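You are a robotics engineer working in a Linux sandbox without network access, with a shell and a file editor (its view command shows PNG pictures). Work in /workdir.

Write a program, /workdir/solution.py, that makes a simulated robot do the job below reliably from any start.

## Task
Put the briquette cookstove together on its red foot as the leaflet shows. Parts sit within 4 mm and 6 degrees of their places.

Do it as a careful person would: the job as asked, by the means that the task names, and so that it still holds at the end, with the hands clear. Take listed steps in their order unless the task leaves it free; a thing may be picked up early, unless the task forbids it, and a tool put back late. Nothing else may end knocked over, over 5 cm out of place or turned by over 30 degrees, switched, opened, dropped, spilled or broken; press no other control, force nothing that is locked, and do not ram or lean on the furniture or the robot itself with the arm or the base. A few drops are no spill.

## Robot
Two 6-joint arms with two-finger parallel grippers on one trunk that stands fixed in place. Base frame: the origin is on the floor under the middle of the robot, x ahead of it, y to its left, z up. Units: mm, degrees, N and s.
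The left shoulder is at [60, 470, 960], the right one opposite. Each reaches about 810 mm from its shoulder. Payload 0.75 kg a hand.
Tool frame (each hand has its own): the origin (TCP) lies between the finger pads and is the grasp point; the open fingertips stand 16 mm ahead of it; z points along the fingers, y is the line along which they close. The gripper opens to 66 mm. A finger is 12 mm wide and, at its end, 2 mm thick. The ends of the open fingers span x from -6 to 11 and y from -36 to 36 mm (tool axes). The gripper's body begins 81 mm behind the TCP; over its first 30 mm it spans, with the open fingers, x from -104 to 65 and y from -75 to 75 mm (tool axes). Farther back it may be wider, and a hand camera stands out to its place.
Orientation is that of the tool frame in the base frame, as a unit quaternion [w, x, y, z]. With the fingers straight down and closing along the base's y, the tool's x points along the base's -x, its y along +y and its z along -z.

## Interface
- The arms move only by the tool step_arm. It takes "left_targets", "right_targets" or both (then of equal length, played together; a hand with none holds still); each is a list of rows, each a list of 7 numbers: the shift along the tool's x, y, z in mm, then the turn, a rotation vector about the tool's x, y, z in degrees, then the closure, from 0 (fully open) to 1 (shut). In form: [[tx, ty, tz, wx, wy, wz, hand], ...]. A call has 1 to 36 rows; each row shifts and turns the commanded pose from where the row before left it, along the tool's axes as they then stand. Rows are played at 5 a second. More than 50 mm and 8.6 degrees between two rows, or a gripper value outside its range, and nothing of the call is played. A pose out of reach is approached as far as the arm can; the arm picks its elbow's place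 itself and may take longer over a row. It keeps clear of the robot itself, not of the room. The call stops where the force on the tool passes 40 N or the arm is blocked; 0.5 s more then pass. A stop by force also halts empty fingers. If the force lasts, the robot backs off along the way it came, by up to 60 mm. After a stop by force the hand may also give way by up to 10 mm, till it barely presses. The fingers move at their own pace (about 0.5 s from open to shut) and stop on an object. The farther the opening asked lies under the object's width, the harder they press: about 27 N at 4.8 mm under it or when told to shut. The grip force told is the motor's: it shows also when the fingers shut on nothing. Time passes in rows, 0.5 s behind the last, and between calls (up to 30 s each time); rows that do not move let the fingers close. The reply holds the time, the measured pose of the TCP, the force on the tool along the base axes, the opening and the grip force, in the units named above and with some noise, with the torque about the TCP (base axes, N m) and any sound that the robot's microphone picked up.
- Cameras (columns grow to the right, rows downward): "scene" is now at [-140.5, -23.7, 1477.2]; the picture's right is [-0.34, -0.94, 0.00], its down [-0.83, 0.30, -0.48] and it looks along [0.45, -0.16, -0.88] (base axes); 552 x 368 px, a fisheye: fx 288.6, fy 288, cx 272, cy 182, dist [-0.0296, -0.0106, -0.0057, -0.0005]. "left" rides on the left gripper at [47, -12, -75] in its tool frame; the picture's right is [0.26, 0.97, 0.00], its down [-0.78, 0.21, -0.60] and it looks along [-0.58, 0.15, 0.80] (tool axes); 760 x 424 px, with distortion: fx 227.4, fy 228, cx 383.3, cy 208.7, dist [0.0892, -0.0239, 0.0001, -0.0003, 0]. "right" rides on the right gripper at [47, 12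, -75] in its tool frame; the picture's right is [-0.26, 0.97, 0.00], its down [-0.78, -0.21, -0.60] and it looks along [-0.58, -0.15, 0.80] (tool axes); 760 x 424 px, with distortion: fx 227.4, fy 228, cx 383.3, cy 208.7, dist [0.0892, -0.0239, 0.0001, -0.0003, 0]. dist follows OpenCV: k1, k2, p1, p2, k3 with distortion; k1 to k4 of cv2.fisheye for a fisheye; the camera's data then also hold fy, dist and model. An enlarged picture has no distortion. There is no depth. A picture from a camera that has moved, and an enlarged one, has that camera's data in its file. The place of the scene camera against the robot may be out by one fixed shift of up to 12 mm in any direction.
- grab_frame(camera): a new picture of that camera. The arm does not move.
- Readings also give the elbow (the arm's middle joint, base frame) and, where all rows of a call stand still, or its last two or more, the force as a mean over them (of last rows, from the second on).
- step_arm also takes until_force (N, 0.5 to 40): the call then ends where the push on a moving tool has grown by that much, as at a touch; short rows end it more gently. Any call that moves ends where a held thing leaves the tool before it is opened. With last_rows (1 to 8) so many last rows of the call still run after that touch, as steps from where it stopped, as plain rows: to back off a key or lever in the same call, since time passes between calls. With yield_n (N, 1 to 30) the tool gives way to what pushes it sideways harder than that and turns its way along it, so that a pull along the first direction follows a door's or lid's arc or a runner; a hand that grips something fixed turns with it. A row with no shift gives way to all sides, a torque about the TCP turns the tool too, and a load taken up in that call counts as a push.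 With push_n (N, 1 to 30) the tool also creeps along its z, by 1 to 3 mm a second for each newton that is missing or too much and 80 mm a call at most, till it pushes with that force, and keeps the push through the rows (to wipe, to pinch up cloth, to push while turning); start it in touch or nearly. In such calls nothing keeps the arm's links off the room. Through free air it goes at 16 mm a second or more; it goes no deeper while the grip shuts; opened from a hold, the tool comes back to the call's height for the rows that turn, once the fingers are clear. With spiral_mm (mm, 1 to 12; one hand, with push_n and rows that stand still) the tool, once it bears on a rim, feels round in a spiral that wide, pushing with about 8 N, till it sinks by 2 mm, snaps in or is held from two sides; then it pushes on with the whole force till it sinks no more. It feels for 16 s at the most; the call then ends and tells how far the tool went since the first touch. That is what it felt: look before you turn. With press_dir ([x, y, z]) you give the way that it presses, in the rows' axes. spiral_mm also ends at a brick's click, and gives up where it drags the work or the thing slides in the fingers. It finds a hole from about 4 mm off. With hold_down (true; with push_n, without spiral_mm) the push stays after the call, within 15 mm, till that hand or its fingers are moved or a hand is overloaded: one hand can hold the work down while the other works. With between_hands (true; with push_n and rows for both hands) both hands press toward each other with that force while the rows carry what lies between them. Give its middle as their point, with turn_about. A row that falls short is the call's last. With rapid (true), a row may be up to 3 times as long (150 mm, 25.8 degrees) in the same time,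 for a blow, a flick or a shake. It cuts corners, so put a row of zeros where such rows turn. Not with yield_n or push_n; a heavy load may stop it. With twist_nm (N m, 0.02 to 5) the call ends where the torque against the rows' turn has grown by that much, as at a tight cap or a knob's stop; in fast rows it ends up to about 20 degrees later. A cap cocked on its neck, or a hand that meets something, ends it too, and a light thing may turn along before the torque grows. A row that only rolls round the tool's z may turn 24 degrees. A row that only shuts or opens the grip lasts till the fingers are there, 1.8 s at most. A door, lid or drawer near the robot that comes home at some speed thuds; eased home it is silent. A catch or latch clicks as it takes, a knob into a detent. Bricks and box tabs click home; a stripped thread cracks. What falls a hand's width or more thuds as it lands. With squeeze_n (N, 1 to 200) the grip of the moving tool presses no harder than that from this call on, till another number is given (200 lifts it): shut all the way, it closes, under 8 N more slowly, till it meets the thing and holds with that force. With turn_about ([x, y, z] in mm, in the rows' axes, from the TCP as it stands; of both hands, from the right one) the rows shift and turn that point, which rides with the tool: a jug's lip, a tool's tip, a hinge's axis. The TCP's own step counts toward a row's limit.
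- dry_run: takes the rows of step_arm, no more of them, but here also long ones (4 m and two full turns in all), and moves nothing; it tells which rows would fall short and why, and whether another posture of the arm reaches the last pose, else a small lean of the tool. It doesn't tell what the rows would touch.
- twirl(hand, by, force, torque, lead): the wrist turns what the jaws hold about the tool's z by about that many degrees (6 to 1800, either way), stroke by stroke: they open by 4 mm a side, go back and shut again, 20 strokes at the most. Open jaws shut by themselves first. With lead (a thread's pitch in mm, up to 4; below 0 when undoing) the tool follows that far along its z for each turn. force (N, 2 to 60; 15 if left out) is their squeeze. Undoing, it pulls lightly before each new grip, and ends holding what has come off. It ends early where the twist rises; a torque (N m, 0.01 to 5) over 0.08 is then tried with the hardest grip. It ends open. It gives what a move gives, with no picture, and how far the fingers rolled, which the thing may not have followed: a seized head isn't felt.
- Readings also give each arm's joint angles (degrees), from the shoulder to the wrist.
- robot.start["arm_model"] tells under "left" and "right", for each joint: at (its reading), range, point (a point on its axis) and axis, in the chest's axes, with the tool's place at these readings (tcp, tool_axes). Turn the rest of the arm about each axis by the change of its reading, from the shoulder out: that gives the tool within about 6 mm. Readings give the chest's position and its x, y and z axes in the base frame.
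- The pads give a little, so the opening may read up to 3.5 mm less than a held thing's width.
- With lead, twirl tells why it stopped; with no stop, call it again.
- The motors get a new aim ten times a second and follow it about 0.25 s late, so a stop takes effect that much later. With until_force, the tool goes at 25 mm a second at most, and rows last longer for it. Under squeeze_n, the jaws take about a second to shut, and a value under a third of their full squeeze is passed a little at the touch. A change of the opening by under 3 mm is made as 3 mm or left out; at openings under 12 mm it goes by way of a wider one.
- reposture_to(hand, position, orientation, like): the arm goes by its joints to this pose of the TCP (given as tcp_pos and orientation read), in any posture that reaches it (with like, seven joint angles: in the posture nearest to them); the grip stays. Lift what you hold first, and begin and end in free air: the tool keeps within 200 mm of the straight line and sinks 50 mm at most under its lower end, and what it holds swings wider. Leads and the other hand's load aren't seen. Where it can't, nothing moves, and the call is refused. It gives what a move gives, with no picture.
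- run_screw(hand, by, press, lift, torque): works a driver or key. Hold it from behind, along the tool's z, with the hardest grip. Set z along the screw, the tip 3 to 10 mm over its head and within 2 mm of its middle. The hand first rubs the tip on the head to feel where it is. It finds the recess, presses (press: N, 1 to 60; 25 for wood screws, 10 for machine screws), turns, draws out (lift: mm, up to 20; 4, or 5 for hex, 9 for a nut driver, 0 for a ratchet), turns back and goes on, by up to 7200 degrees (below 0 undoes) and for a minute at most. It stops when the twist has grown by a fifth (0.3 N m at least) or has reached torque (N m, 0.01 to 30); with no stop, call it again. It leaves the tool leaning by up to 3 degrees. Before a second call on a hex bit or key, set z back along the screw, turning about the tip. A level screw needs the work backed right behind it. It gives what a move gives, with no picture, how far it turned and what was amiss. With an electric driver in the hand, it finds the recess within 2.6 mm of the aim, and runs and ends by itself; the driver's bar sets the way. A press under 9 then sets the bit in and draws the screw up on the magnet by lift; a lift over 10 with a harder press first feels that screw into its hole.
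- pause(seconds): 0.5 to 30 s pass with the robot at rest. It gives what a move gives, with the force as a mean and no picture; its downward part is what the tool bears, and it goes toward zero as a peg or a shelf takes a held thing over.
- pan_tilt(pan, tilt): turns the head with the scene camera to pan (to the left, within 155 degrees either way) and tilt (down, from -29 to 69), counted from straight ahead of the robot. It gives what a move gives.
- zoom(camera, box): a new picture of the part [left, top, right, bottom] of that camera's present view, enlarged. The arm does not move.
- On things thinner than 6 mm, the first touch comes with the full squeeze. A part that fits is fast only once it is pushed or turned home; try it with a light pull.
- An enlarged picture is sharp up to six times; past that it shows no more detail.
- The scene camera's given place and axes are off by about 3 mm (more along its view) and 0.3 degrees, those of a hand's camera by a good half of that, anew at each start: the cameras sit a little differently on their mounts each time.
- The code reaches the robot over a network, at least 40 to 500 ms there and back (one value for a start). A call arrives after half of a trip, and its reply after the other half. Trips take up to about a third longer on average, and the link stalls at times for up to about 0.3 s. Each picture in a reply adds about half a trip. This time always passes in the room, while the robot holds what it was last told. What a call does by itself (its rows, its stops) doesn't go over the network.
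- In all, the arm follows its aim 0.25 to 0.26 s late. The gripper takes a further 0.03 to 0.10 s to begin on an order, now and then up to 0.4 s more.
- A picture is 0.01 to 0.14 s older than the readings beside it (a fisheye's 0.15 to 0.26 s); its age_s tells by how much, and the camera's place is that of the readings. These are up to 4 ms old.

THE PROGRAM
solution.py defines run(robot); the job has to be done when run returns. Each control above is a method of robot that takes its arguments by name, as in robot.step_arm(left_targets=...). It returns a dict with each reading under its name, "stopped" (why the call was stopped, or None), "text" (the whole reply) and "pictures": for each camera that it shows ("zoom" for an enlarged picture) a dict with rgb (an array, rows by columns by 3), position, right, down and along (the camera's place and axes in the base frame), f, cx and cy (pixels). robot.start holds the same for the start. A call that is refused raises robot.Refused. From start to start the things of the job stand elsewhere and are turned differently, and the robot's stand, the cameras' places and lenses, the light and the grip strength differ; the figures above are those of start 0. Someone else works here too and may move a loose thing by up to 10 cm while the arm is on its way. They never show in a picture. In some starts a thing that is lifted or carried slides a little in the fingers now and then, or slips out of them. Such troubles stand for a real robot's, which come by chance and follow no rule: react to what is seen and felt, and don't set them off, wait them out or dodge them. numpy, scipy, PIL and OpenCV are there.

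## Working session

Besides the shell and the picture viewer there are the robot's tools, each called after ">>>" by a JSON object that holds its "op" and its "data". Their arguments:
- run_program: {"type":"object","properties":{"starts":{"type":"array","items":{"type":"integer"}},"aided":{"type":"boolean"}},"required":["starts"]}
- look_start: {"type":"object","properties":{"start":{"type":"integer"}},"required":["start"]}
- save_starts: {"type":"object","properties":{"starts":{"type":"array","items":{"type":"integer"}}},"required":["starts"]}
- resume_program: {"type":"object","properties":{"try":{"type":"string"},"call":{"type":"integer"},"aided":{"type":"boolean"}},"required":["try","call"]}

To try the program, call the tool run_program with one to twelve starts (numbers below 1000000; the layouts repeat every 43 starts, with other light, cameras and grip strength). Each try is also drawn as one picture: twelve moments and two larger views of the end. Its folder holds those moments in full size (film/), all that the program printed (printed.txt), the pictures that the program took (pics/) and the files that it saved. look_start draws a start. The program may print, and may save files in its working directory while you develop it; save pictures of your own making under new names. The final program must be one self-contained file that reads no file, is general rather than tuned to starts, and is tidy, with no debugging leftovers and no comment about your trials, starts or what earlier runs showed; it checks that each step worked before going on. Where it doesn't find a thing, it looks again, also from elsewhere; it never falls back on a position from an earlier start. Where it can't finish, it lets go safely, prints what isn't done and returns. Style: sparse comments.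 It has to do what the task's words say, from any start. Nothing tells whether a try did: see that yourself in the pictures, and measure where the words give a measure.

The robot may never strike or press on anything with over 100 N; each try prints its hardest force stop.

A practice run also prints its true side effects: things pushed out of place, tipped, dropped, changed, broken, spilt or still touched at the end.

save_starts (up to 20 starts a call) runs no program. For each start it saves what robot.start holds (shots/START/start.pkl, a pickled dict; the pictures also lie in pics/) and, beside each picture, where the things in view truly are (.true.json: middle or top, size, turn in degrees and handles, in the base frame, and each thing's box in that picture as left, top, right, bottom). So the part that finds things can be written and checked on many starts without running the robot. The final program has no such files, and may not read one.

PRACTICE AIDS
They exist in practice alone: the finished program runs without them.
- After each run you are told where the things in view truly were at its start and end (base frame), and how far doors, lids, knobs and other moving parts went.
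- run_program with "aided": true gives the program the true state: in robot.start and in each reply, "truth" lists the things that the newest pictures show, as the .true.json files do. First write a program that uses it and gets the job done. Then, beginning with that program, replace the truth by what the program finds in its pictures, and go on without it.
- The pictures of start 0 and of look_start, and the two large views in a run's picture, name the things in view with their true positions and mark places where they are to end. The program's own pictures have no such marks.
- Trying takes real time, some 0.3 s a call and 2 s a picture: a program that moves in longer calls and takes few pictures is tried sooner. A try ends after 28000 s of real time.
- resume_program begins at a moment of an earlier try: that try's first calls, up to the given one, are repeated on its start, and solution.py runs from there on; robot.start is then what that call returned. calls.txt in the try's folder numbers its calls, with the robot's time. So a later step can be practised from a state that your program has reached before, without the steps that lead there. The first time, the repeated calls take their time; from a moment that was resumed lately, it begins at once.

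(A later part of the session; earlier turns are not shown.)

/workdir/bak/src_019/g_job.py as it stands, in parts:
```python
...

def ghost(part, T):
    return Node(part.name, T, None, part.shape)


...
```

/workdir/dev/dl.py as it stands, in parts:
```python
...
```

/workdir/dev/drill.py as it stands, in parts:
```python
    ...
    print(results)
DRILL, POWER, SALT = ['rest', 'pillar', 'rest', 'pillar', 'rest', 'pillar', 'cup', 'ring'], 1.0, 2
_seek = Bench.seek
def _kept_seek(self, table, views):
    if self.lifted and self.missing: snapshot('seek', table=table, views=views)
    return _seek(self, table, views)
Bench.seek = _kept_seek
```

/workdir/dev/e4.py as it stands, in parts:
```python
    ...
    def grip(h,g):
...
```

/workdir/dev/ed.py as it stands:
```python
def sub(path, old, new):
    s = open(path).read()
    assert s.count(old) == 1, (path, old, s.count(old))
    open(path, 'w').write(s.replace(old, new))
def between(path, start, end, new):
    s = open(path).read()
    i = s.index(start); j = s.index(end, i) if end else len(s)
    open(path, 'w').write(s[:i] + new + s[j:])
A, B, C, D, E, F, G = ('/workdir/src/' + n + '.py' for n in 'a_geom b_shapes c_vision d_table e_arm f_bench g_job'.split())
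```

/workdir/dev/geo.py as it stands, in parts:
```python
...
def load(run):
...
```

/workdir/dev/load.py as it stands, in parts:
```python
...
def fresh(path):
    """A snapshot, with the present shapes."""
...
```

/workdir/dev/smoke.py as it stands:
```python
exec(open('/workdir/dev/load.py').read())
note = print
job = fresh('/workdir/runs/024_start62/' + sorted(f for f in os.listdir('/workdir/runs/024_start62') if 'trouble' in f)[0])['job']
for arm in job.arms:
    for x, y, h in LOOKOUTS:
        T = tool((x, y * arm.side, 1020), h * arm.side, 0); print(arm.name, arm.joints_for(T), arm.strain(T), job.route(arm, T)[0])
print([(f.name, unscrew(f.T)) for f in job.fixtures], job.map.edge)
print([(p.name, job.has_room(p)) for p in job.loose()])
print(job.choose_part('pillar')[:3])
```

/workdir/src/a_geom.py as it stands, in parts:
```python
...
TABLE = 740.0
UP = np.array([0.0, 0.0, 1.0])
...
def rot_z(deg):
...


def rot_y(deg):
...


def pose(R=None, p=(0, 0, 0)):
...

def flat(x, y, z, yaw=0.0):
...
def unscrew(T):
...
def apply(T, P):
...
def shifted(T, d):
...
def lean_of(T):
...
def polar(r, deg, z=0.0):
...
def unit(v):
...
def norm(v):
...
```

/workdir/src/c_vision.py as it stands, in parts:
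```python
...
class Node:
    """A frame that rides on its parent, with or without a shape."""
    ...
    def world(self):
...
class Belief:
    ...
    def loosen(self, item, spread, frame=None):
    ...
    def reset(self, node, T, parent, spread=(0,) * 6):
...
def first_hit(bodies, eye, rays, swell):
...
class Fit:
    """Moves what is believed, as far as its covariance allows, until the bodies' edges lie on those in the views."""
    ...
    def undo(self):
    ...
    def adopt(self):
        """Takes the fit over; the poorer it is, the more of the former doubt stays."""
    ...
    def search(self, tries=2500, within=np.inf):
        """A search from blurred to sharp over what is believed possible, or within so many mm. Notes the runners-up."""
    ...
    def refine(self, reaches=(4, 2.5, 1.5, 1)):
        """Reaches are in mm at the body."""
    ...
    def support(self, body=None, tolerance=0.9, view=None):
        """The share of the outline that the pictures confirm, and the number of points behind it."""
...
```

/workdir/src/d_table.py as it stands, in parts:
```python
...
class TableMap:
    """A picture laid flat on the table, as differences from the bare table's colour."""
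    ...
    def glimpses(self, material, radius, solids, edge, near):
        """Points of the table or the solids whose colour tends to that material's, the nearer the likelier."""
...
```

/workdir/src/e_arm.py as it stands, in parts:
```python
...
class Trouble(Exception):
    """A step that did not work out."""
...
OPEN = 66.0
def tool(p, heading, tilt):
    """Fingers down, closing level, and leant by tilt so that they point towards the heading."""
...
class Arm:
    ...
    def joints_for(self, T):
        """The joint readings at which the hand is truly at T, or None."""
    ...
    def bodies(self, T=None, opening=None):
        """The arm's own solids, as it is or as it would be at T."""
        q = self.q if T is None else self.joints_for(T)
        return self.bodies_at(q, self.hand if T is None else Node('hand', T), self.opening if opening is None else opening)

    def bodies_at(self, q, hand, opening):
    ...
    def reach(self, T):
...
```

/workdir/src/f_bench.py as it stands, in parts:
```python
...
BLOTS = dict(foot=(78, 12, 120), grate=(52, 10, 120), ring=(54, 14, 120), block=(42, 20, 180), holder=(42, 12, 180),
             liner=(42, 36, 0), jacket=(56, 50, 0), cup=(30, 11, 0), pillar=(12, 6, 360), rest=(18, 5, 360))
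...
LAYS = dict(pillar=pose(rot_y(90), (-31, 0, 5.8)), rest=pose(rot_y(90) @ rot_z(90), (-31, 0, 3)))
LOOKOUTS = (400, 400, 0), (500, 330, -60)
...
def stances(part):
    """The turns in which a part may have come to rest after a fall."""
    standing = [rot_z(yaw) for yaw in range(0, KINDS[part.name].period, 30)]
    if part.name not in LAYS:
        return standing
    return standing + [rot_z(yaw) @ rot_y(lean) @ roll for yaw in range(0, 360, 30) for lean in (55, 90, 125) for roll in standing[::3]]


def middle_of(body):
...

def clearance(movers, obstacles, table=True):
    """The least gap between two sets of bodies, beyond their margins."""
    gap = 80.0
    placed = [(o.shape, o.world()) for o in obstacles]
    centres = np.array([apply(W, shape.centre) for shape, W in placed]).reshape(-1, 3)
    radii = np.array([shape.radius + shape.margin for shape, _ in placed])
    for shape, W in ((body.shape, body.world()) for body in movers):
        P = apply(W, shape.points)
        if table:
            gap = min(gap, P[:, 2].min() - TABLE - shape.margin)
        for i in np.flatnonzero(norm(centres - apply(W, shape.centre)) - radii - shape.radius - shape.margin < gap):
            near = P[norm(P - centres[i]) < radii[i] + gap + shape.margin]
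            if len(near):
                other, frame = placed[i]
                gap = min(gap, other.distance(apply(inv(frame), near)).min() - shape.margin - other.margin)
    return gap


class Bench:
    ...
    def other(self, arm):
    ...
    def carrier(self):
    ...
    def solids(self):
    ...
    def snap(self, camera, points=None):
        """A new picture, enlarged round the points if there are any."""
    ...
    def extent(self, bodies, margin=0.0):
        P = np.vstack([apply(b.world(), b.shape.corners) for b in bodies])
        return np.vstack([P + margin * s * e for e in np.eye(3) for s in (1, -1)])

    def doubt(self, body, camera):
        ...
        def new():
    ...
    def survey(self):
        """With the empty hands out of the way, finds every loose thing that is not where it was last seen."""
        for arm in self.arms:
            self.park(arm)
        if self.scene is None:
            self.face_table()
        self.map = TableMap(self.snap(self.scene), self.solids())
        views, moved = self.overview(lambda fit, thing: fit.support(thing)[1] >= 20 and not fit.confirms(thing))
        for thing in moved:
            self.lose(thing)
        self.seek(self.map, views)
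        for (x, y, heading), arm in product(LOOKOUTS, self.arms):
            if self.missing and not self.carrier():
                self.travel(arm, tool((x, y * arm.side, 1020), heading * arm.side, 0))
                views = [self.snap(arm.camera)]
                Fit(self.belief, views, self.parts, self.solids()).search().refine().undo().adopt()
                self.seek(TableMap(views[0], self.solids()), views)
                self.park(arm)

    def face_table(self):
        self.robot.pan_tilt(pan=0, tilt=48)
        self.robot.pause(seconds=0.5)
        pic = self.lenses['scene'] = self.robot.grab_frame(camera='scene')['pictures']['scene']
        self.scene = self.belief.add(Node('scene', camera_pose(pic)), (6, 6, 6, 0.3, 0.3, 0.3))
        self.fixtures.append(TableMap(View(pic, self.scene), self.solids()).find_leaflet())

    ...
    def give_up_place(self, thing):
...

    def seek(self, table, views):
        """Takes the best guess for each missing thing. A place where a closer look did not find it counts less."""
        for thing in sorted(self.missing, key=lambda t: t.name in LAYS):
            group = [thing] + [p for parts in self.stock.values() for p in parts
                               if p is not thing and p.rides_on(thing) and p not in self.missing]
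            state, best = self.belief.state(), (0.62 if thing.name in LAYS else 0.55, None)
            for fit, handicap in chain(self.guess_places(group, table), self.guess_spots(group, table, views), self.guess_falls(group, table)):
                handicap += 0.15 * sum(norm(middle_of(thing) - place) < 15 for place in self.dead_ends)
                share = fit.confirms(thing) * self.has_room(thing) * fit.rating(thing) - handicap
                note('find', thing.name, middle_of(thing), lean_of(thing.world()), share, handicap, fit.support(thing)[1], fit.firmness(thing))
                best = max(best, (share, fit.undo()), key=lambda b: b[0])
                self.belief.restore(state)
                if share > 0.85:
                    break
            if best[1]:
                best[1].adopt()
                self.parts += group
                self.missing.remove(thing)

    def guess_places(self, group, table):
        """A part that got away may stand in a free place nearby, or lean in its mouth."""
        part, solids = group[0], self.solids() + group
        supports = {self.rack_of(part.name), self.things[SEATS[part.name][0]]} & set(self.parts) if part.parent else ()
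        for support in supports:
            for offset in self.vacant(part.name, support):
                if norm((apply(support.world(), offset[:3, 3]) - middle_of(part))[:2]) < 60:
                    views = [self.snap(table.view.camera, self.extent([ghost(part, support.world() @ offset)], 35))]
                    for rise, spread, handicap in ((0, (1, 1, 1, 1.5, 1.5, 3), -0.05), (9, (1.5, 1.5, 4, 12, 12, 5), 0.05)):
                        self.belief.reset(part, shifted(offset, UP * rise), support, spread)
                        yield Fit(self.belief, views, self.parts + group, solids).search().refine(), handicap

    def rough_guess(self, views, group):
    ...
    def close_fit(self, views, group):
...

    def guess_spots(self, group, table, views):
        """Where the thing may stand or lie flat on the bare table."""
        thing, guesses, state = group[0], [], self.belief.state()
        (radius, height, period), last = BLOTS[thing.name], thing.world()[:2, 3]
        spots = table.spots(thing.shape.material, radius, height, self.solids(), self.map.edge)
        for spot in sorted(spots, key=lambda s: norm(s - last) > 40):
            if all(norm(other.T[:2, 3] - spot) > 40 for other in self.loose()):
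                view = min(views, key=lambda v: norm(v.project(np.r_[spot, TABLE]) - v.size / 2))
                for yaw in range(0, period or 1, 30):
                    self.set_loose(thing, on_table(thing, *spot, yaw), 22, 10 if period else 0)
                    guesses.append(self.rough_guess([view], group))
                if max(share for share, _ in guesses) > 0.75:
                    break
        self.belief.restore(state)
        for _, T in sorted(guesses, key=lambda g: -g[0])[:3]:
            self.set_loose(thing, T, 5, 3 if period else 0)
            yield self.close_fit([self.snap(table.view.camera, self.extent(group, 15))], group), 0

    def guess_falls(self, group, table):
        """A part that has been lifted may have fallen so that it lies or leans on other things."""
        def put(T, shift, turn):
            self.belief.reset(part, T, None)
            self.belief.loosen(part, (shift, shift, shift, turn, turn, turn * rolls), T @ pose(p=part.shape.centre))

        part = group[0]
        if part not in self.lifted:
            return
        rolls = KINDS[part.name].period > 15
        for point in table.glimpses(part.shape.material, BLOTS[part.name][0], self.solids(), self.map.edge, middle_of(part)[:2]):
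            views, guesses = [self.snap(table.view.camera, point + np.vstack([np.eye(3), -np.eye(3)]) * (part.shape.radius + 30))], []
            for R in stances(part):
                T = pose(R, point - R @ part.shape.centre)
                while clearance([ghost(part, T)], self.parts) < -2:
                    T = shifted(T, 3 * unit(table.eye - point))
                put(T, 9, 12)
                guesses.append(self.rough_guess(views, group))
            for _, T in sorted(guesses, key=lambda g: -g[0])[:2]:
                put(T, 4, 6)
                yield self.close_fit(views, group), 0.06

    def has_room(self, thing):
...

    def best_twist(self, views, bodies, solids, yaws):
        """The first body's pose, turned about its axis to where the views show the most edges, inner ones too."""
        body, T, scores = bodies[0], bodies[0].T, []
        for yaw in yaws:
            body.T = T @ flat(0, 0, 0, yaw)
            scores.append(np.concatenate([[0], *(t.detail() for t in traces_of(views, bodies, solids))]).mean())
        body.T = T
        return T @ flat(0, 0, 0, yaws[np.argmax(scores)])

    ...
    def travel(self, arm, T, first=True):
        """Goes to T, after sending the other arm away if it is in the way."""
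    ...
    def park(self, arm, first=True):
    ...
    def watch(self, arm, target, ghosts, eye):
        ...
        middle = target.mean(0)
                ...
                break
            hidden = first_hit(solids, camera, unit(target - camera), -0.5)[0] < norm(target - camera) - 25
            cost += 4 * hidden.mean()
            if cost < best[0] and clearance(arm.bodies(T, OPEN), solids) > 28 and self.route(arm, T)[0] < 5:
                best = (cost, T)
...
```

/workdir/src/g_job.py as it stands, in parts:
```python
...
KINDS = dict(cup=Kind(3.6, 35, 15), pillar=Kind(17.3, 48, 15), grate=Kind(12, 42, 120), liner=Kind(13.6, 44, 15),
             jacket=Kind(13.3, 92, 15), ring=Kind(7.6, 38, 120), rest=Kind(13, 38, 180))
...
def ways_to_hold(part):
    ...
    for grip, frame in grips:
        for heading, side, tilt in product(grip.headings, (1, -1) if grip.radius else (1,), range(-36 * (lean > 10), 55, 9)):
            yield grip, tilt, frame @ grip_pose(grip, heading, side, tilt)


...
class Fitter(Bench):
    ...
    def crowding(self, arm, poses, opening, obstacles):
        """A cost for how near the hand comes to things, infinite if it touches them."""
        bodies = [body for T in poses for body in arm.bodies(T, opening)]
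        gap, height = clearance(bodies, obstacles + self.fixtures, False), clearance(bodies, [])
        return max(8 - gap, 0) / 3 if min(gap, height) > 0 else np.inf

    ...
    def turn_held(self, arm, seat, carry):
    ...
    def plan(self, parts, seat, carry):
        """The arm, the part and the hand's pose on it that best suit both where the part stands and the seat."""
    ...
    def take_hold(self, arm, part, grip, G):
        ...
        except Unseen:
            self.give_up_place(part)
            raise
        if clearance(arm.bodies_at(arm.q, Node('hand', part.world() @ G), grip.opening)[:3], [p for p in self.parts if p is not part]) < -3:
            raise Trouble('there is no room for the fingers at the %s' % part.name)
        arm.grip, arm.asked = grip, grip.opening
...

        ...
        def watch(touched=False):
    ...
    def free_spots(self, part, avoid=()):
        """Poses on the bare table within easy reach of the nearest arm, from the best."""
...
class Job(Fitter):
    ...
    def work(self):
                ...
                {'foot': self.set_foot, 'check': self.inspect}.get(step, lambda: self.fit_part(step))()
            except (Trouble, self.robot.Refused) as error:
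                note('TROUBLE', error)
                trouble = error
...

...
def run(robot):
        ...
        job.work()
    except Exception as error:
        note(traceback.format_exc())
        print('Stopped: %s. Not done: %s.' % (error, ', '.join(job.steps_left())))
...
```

View /workdir/pics/a.png

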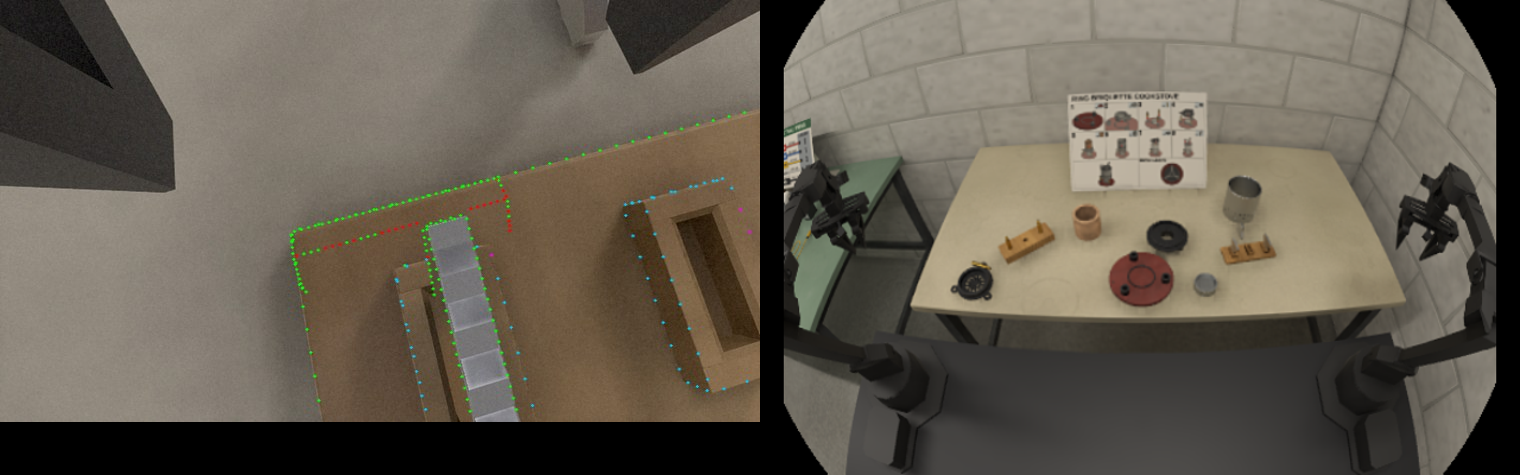

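```bash
cd /workdir && export OMP_NUM_THREADS=1 OPENBLAS_NUM_THREADS=1 && ls runs/032_start63/pics | wc -l; ls runs/032_start63/ | grep seek | tr '\n' ' '; cat > /tmp/t.py <<'EOF'
exec(open('/workdir/dev/load.py').read())
note = lambda *a: None
fs = sorted(glob.glob('/workdir/runs/032_start63/snap*seek.pkl'))
for f in [f for f in fs if int(f[-13:-9]) > 480][:3]:
    s = fresh(f); job, table = s['job'], s['table']
    print(f[-13:], [(p.name, middle_of(p).round().tolist()) for p in job.solids()], [p.name for p in job.missing], table.eye, job.map.edge)
EOF
python /tmp/t.py
```

```text
936
snap0179_seek.pkl snap0245_seek.pkl snap0315_seek.pkl snap0378_seek.pkl snap0409_seek.pkl snap0442_seek.pkl snap0490_seek.pkl snap0507_seek.pkl snap0519_seek.pkl snap0537_seek.pkl snap0547_seek.pkl snap0558_seek.pkl snap0572_seek.pkl snap0582_seek.pkl snap0593_seek.pkl snap0610_seek.pkl snap0620_seek.pkl snap0631_seek.pkl snap0648_seek.pkl snap0658_seek.pkl snap0669_seek.pkl snap0698_seek.pkl snap0753_seek.pkl snap0763_seek.pkl snap0776_seek.pkl snap0786_seek.pkl snap0803_seek.pkl snap0813_seek.pkl snap0830_seek.pkl snap0840_seek.pkl snap0854_seek.pkl snap0864_seek.pkl 0490_seek.pkl [('foot', [418.0, -19.0, 756.0]), ('grate', [403.0, 418.0, 749.0]), ('ring', [702.0, -483.0, 756.0]), ('block', [529.0, 297.0, 753.0]), ('pillar', [558.0, 258.0, 778.0]), ('pillar', [500.0, 335.0, 778.0]), ('holder', [502.0, -312.0, 751.0]), ('rest', [495.0, -264.0, 770.0]), ('liner', [585.0, 127.0, 776.0]), ('jacket', [665.0, -315.0, 790.0]), ('cup', [393.0, -269.0, 751.0]), ('rest', [509.0, -359.0, 770.0]), ('left', [263.0, 620.0, 1066.0]), ('left', [291.0, 568.0, 1066.0]), ('left', [292.0, 602.0, 1180.0]), ('left', [139.0, 514.0, 1246.0]), ('left', [34.0, 456.0, 1110.0]), ('right', [300.0, -551.0, 1065.0]),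 ('right', [257.0, -632.0, 1064.0]), ('right', [294.0, -601.0, 1179.0]), ('right', [148.0, -519.0, 1246.0]), ('right', [39.0, -458.0, 1111.0])] ['rest', 'pillar'] [-118.5   -5.4 1503.7] 320.0
0507_seek.pkl [('foot', [418.0, -20.0, 756.0]), ('grate', [403.0, 418.0, 749.0]), ('ring', [702.0, -484.0, 756.0]), ('block', [528.0, 296.0, 753.0]), ('pillar', [558.0, 257.0, 778.0]), ('pillar', [499.0, 334.0, 778.0]), ('holder', [502.0, -312.0, 751.0]), ('rest', [495.0, -264.0, 770.0]), ('liner', [585.0, 127.0, 776.0]), ('jacket', [665.0, -315.0, 790.0]), ('cup', [393.0, -269.0, 751.0]), ('rest', [509.0, -359.0, 770.0]), ('pillar', [447.0, 411.0, 750.0]), ('left', [397.0, 429.0, 1048.0]), ('left', [397.0, 370.0, 1047.0]), ('left', [418.0, 398.0, 1161.0]), ('left', [253.0, 425.0, 1237.0]), ('left', [85.0, 464.0, 1111.0]), ('right', [300.0, -552.0, 1065.0]), ('right', [257.0, -632.0, 1064.0]), ('right', [294.0, -601.0, 1179.0]), ('right', [148.0, -519.0, 1246.0]), ('right', [39.0, -458.0, 1111.0])] ['rest'] [ 351.8  385.8 1089.5] 320.0
0519_seek.pkl [('foot', [418.0, -19.0, 756.0]), ('grate', [403.0, 419.0, 749.0]), ('ring', [701.0, -484.0, 756.0]), ('block', [528.0, 296.0, 753.0]), ('pillar', [558.0, 257.0, 778.0]), ('pillar', [499.0, 334.0, 778.0]), ('holder', [503.0, -312.0, 751.0]), ('rest', [495.0, -265.0, 770.0]), ('liner', [585.0, 127.0, 776.0]), ('jacket', [665.0, -315.0, 790.0]), ('cup', [393.0, -270.0, 751.0]), ('rest', [510.0, -359.0, 770.0]), ('pillar', [447.0, 411.0, 750.0]), ('left', [266.0, 615.0, 1065.0]), ('left', [294.0, 563.0, 1066.0]), ('left', [296.0, 598.0, 1180.0]), ('left', [142.0, 514.0, 1246.0]), ('left', [35.0, 457.0, 1110.0]), ('right', [400.0, -354.0, 1049.0]), ('right', [399.0, -445.0, 1050.0]), ('right', [420.0, -398.0, 1164.0]), ('right', [259.0, -429.0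, 1238.0]), ('right', [87.0, -464.0, 1110.0])] ['rest'] [ 353.  -388.3 1091.6] 320.0
```

```bash
cd /workdir && export OMP_NUM_THREADS=1 OPENBLAS_NUM_THREADS=1 && cat > /tmp/e.py <<'EOF'
exec(open('/workdir/dev/ed.py').read())
between(F, "        self.seek(self.map, views)\n", "    def face_table(self):", '''        self.seek(self.map, views, {self.scene, self.second_eye()})
        for (x, y, heading), arm in product(LOOKOUTS, self.arms):
            if self.missing and not self.carrier():
                self.travel(arm, tool((x, y * arm.side, 1020), heading * arm.side, 0))
                view = self.take_bearings(arm.camera)
                self.seek(TableMap(view, self.solids()), [view], {arm.camera})
                self.park(arm)

    def take_bearings(self, camera):
        view = self.snap(camera)
        Fit(self.belief, [view], self.parts, self.solids()).search().refine().undo().adopt()
        return view

    def second_eye(self):
        """One picture does not tell how a fallen part lies, so a hand's camera is brought to where it fell."""
        places = [np.r_[middle_of(part)[:2], TABLE + 45] for part in self.missing if part in self.lifted]
        if not places or self.carrier():
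            return self.scene
        arm = min(self.arms, key=lambda a: norm(a.shoulder - places[0]))
        camera = self.watch(arm, around(places[0], 40), self.other(arm).bodies(), self.map.eye)
        self.take_bearings(camera)
        return camera

''')
sub(F, "def ghost(part, T):", '''def around(points, margin):
    return np.vstack([points + margin * s * e for e in np.eye(3) for s in (1, -1)])


def ghost(part, T):''')
sub(F, """        P = np.vstack([apply(b.world(), b.shape.corners) for b in bodies])
        return np.vstack([P + margin * s * e for e in np.eye(3) for s in (1, -1)])
""", """        return around(np.vstack([apply(b.world(), b.shape.corners) for b in bodies]), margin)
""")
sub(F, "    def seek(self, table, views):", "    def seek(self, table, views, cameras):")
sub(F, """            for fit, handicap in chain(self.guess_places(group, table), self.guess_spots(group, table, views), self.guess_falls(group, table)):
""", """            guesses = self.guess_places(group, cameras), self.guess_spots(group, table, views, cameras), self.guess_falls(thing, table, cameras)
            for fit, handicap in chain(*guesses):
""")
sub(F, "    def guess_places(self, group, table):", "    def guess_places(self, group, cameras):")
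sub(F, "views = [self.snap(table.view.camera, self.extent([ghost(part, support.world() @ offset)], 35))]", "views = [self.snap(camera, self.extent([ghost(part, support.world() @ offset)], 35)) for camera in cameras]")
sub(F, "    def guess_spots(self, group, table, views):", "    def guess_spots(self, group, table, views, cameras):")
sub(F, "self.close_fit([self.snap(table.view.camera, self.extent(group, 15))], group), 0", "self.close_fit([self.snap(camera, self.extent(group, 15)) for camera in cameras], group), 0")
between(F, "    def guess_falls(", "    def best_twist(", '''    def guess_falls(self, part, table, cameras):
        """A part that has been lifted may have fallen so that it stands, lies or leans on other things."""
        def put(T, shift, turn):
            self.belief.reset(part, T, None)
            self.belief.loosen(part, (shift, shift, shift, turn, turn, turn * (KINDS[part.name].period > 15)), T @ pose(p=part.shape.centre))

        if part not in self.lifted:
            return
        for point in table.glimpses(part.shape.material, BLOTS[part.name][0], self.solids(), self.map.edge, middle_of(part)[:2]):
            views, guesses = [self.snap(camera, around(point, part.shape.radius + 40)) for camera in cameras], []
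            for R in stances(part):
                T = pose(R, point - R @ part.shape.centre)
                while clearance([ghost(part, T)], self.parts) < -2:
                    T = shifted(T, 3 * unit(table.eye - point))
                put(T, 10, 12)
                guesses.append(self.rough_guess(views, [part]))
            for _, T in sorted(guesses, key=lambda g: -g[0])[:2]:
                put(T, 4, 6)
                yield self.close_fit(views, [part]), 0.05

    def is_plausible(self, thing):
        """Whether it is on the table, rests on something there, and reaches into nothing."""
        (x, y, _), give = middle_of(thing), 6 if thing.name in LAYS else 12
        gap = clearance([thing], self.parts + self.fixtures)
        return bool(thing.parent) or (x > self.map.edge - 10 and abs(y) < 720 and abs(gap) < give)

''')
sub(F, "self.has_room(thing)", "self.is_plausible(thing)")
sub(F, """    return standing + [rot_z(yaw) @ rot_y(lean) @ roll for yaw in range(0, 360, 30) for lean in (55, 90, 125) for roll in standing[::3]]
""", """    lying = [rot_z(yaw) @ rot_y(lean) @ roll for yaw in range(0, 360, 30) for lean in (55, 90, 125) for roll in standing[::3]]
    return standing + lying + [R @ rot_y(180) for R in standing]
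""")
sub(F, """            hidden = first_hit(solids, camera, unit(target - camera), -0.5)[0] < norm(target - camera) - 25
            cost += 4 * hidden.mean()
""", """            cost += 4 * (hidden(target, camera, solids) + hidden(target, eye, arm.bodies(T, OPEN)))
""")
sub(F, "def clearance(movers", '''def hidden(points, eye, solids):
    return (first_hit(solids, eye, unit(points - eye), -0.5)[0] < norm(points - eye) - 25).mean()


def clearance(movers''')
sub(G, "range(-36 * (lean > 10), 55, 9)", "range(-54 * (lean > 10), 55, 9)")
sub(E, "q = self.q if T is None else self.joints_for(T)", "q = self.q if T is None else self.reach(T)")
sub(G, """        bodies = [body for T in poses for body in arm.bodies(T, opening)]
""", """        if any(arm.joints_for(T) is None for T in poses):
            return np.inf
        bodies = [body for T in poses for body in arm.bodies(T, opening)]
""")
sub(G, "            raise Trouble('there is no room for the fingers at the %s' % part.name)", "            self.give_up_place(part)\n            raise Trouble('there is no room for the fingers at the %s' % part.name)")
sub(G, "except (Trouble, self.robot.Refused) as error:\n                note('TROUBLE', error)", "except Exception as error:\n                note('TROUBLE', error, '' if isinstance(error, Trouble) else traceback.format_exc())")
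P='/workdir/dev/drill.py'
sub(P, "def _kept_seek(self, table, views):", "def _kept_seek(self, table, views, cameras):")
sub(P, "return _seek(self, table, views)", "return _seek(self, table, views, cameras)")
sub(P, "'pillar', 'cup', 'ring'], 1.0, 2", "'pillar'], 1.0, 2")
EOF
python /tmp/e.py; sed -i 's/has_room/is_plausible/' dev/smoke.py; ./mk.sh dev/fault.py dev/drill.py; sed -n '/def take_hold/,/def draw_in/p' src/g_job.py; python dev/dl.py 032_start64 | cut -c1-125 | grep -v "held \[\|STOPPED" | awk '!(/no grip/ && p ~ /no grip/) {print} {p=$0}' | awk '/FAULT/{buf=""} {buf=buf "\n" $0} /RESULT/{ if ($0 ~ /False/) print buf; buf=""}' | head -34
```

```text
    def take_hold(self, arm, part, grip, G):
        """Brings the open fingers round the part, looking at it on the way, and shuts them."""
        base = part.parent if part.parent and part.parent.name in RACKS else part
        over = self.extent([part])[:, 2].max() - apply(part.world() @ G, TIP)[2] + 12
        arm.asked = OPEN
        if base.parent is None:
            self.belief.stir(base, 3, 1)
        self.travel(arm, shifted(part.world() @ G, UP * (over + 22)))
        self.gauge(arm)
        try:
            self.look([arm.camera], [part], self.extent(self.group(base), 25))
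        except Unseen:
            self.give_up_place(part)
            raise
        if clearance(arm.bodies_at(arm.q, Node('hand', part.world() @ G), grip.opening)[:3], [p for p in self.parts if p is not part]) < -3:
            self.give_up_place(part)
            raise Trouble('there is no room for the fingers at the %s' % part.name)
        arm.grip, arm.asked = grip, grip.opening
        arm.descend(shifted(part.world() @ G, UP * over), 2.5, stride=16)
        self.look([arm.camera], [part], self.extent(self.group(base), 15))
        arm.descend(part.world() @ G, 1.5)
        note('at grip', arm.miss(part.world() @ G))
        arm.fingers(0)
        if not arm.is_gripping():
            raise Trouble('the fingers did not close on the %s' % part.name)

    def draw_in(self, arm):

205 311 FAULT drop rest row 3 of 17 at [389.9 -86.4 820.5]
      best of 3:  rest [395. -60.8 743. ] 90.0 0.93 0.0 214.0 0.85
219  327 TRUTH rest [390, -64, 743] y88 t90; rest [364, -162, 770] y-99 t0; rest [357, -209, 770] y-99 t0;
219 327 plan left rest 1.35 width 42 low 2.2 tilt 72.0
228 347 TROUBLE there is no room to put the rest down
234  349 TRUTH rest [390, -65, 780] y145 t90; rest [364, -162, 770] y-99 t0; rest [357, -209, 770] y-99 t0;
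235 349 TROUBLE there is no room to put the rest down
241  353 TRUTH rest [390, -65, 780] y147 t90; rest [364, -162, 770] y-99 t0; rest [357, -209, 770] y-99 t0;
242 353 TROUBLE there is no room to put the rest down
248  357 TRUTH rest [390, -66, 781] y145 t90; rest [364, -162, 770] y-99 t0; rest [357, -209, 770] y-99 t0;
248 357 TROUBLE there is no room to put the rest down
254  361 TRUTH rest [390, -66, 781] y147 t90; rest [364, -162, 770] y-99 t0; rest [357, -209, 770] y-99 t0;
254 361 TROUBLE there is no room to put the rest down
254 361 RESULT rest False 4

346 616 FAULT drop pillar row 0 of 48 at [386.9 281.3 786.9]
      best of 3:  pillar [318.6 311.9 745.8] 90.0 1.0 0.0 109.0 1.0
360  632 TRUTH pillar [411, 315, 778] y108 t0; pillar [313, 306, 746] y40 t90; pillar [353, 238, 778] y-126 t0;
360 632 plan left pillar 5.15 width 12 low 2.2 tilt 90.0
363 659 TROUBLE there is no room for the fingers at the pillar
370  672 TRUTH pillar [313, 306, 746] y40 t90;
370 672 plan left pillar 8.45 width 12 low 2.2 tilt 81.0
373 693 TROUBLE there is no room for the fingers at the pillar
380 706 plan left pillar 5.23 width 12 low 2.2 tilt 90.0
383 732 TROUBLE there is no room for the fingers at the pillar
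390 746 plan left pillar 5.17 width 12 low 2.2 tilt 90.0
393 773 TROUBLE there is no room for the fingers at the pillar
400 786 plan left pillar 5.18 width 12 low 2.2 tilt 90.0
403 812 TROUBLE there is no room for the fingers at the pillar
403 812 RESULT pillar False 4
```

```bash
cd /workdir && export OMP_NUM_THREADS=1 OPENBLAS_NUM_THREADS=1 && awk '$1>=360 && $1<=373' runs/032_start64/log.txt | grep look; cat > /tmp/t.py <<'EOF'
exec(open('/workdir/dev/load.py').read())
note = lambda *a: None
job = fresh('/workdir/runs/032_start64/snap0363_trouble.pkl')['job']; part = [p for p in job.stock['pillar'] if not p.parent][0]
print(unscrew(part.T), np.sqrt(np.diag(job.belief.cov)[part.at]), job.map.edge)
arm = job.left; print(unscrew(arm.hand.T), lean_of(arm.hand.T))
pl = job.plan([part], flat(*(job.foot.T[:3, 3] + polar(60, 0, 15))), 48); print(pl.cost, pl.grip, lean_of(part.world() @ pl.G))
B = arm.bodies_at(arm.q, Node('hand', part.world() @ pl.G), pl.grip.opening)[:3]
print([(p.name, round(clearance(B, [p], False), 1)) for p in job.parts if p is not part], clearance(B, []))
job = fresh('/workdir/runs/032_start64/snap0228_trouble.pkl')['job']; arm = job.carrier(); part = arm.held; sp = job.free_spots(part)
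print(len(sp), [np.round(T[:2, 3]).tolist() for T in sp[:8]], [job.turn_held(arm, shifted(T, UP * 6), 24)[0] for T in sp[:8]], unscrew(part.T), unscrew(part.world()))
for T in sp[:2]:
    for a in range(0, 360, 60): print(a, job.turn_held(arm, shifted(pose(rot_z(a) @ T[:3, :3], T[:3, 3]), UP * 6), 24)[0], end='; ')
EOF
python /tmp/t.py
```

```text
363  659    look095 pillar [5.4] |l 0.95/61 d2.5,0.2 all 0.36 m0.66 firm 0.72
363  659    look096 pillar [8.4] |l 1.00/68 d4.5,1.4 all 0.39 m0.70 firm 1.00
373  693    look097 pillar [6.3] |l 0.98/56 d2.5,0.2 all 0.38 m0.68 firm 0.94
373  693    look098 pillar [9.0] |l 0.98/58 d4.2,0.1 all 0.38 m0.68 firm 0.94
[339.  287.  745.8 -97.1  46.   97.1] [0.  2.5 2.5 0.8 0.  0. ] 276.0
[317.3 315.  805.6 162.  -77.9   1.3] 179.1138410186463Traceback (most recent call last):
  File "/tmp/t.py", line 6, in <module>
    pl = job.plan([part], flat(*(job.foot.T[:3, 3] + polar(60, 0, 15))), 48); print(pl.cost, pl.grip, lean_of(part.world() @ pl.G))
                                                                                                              ~~~~~~~~~~~~~^~~~~~
ValueError: matmul: Input operand 1 does not have enough dimensions (has 0, gufunc core with signature (n?,k),(k,m?)->(n?,m?) requires 1)
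```

```bash
cd /workdir && export OMP_NUM_THREADS=1 OPENBLAS_NUM_THREADS=1 && sed -i 's/^pl = job.plan.*/pl = job.plan([part], part.world(), 48); print(pl.cost, pl.grip, lean_of(part.world() @ pl.G))/' /tmp/t.py && python /tmp/t.py; python - <<'EOF'
from PIL import Image
a=Image.open('/workdir/runs/032_start64/look096.jpg'); b=Image.open('/workdir/runs/032_start64/look095.jpg')
c=Image.new('RGB',(1520,424)); c.paste(a,(0,0)); c.paste(b,(760,0)); c.save('/workdir/pics/a.png')
EOF
```

```text
[339.  287.  745.8 -97.1  46.   97.1] [0.  2.5 2.5 0.8 0.  0. ] 276.0
[317.3 315.  805.6 162.  -77.9   1.3] 179.1138410186463Traceback (most recent call last):
  File "/tmp/t.py", line 6, in <module>
    pl = job.plan([part], part.world(), 48); print(pl.cost, pl.grip, lean_of(part.world() @ pl.G))
                                                                             ~~~~~~~~~~~~~^~~~~~
ValueError: matmul: Input operand 1 does not have enough dimensions (has 0, gufunc core with signature (n?,k),(k,m?)->(n?,m?) requires 1)
```

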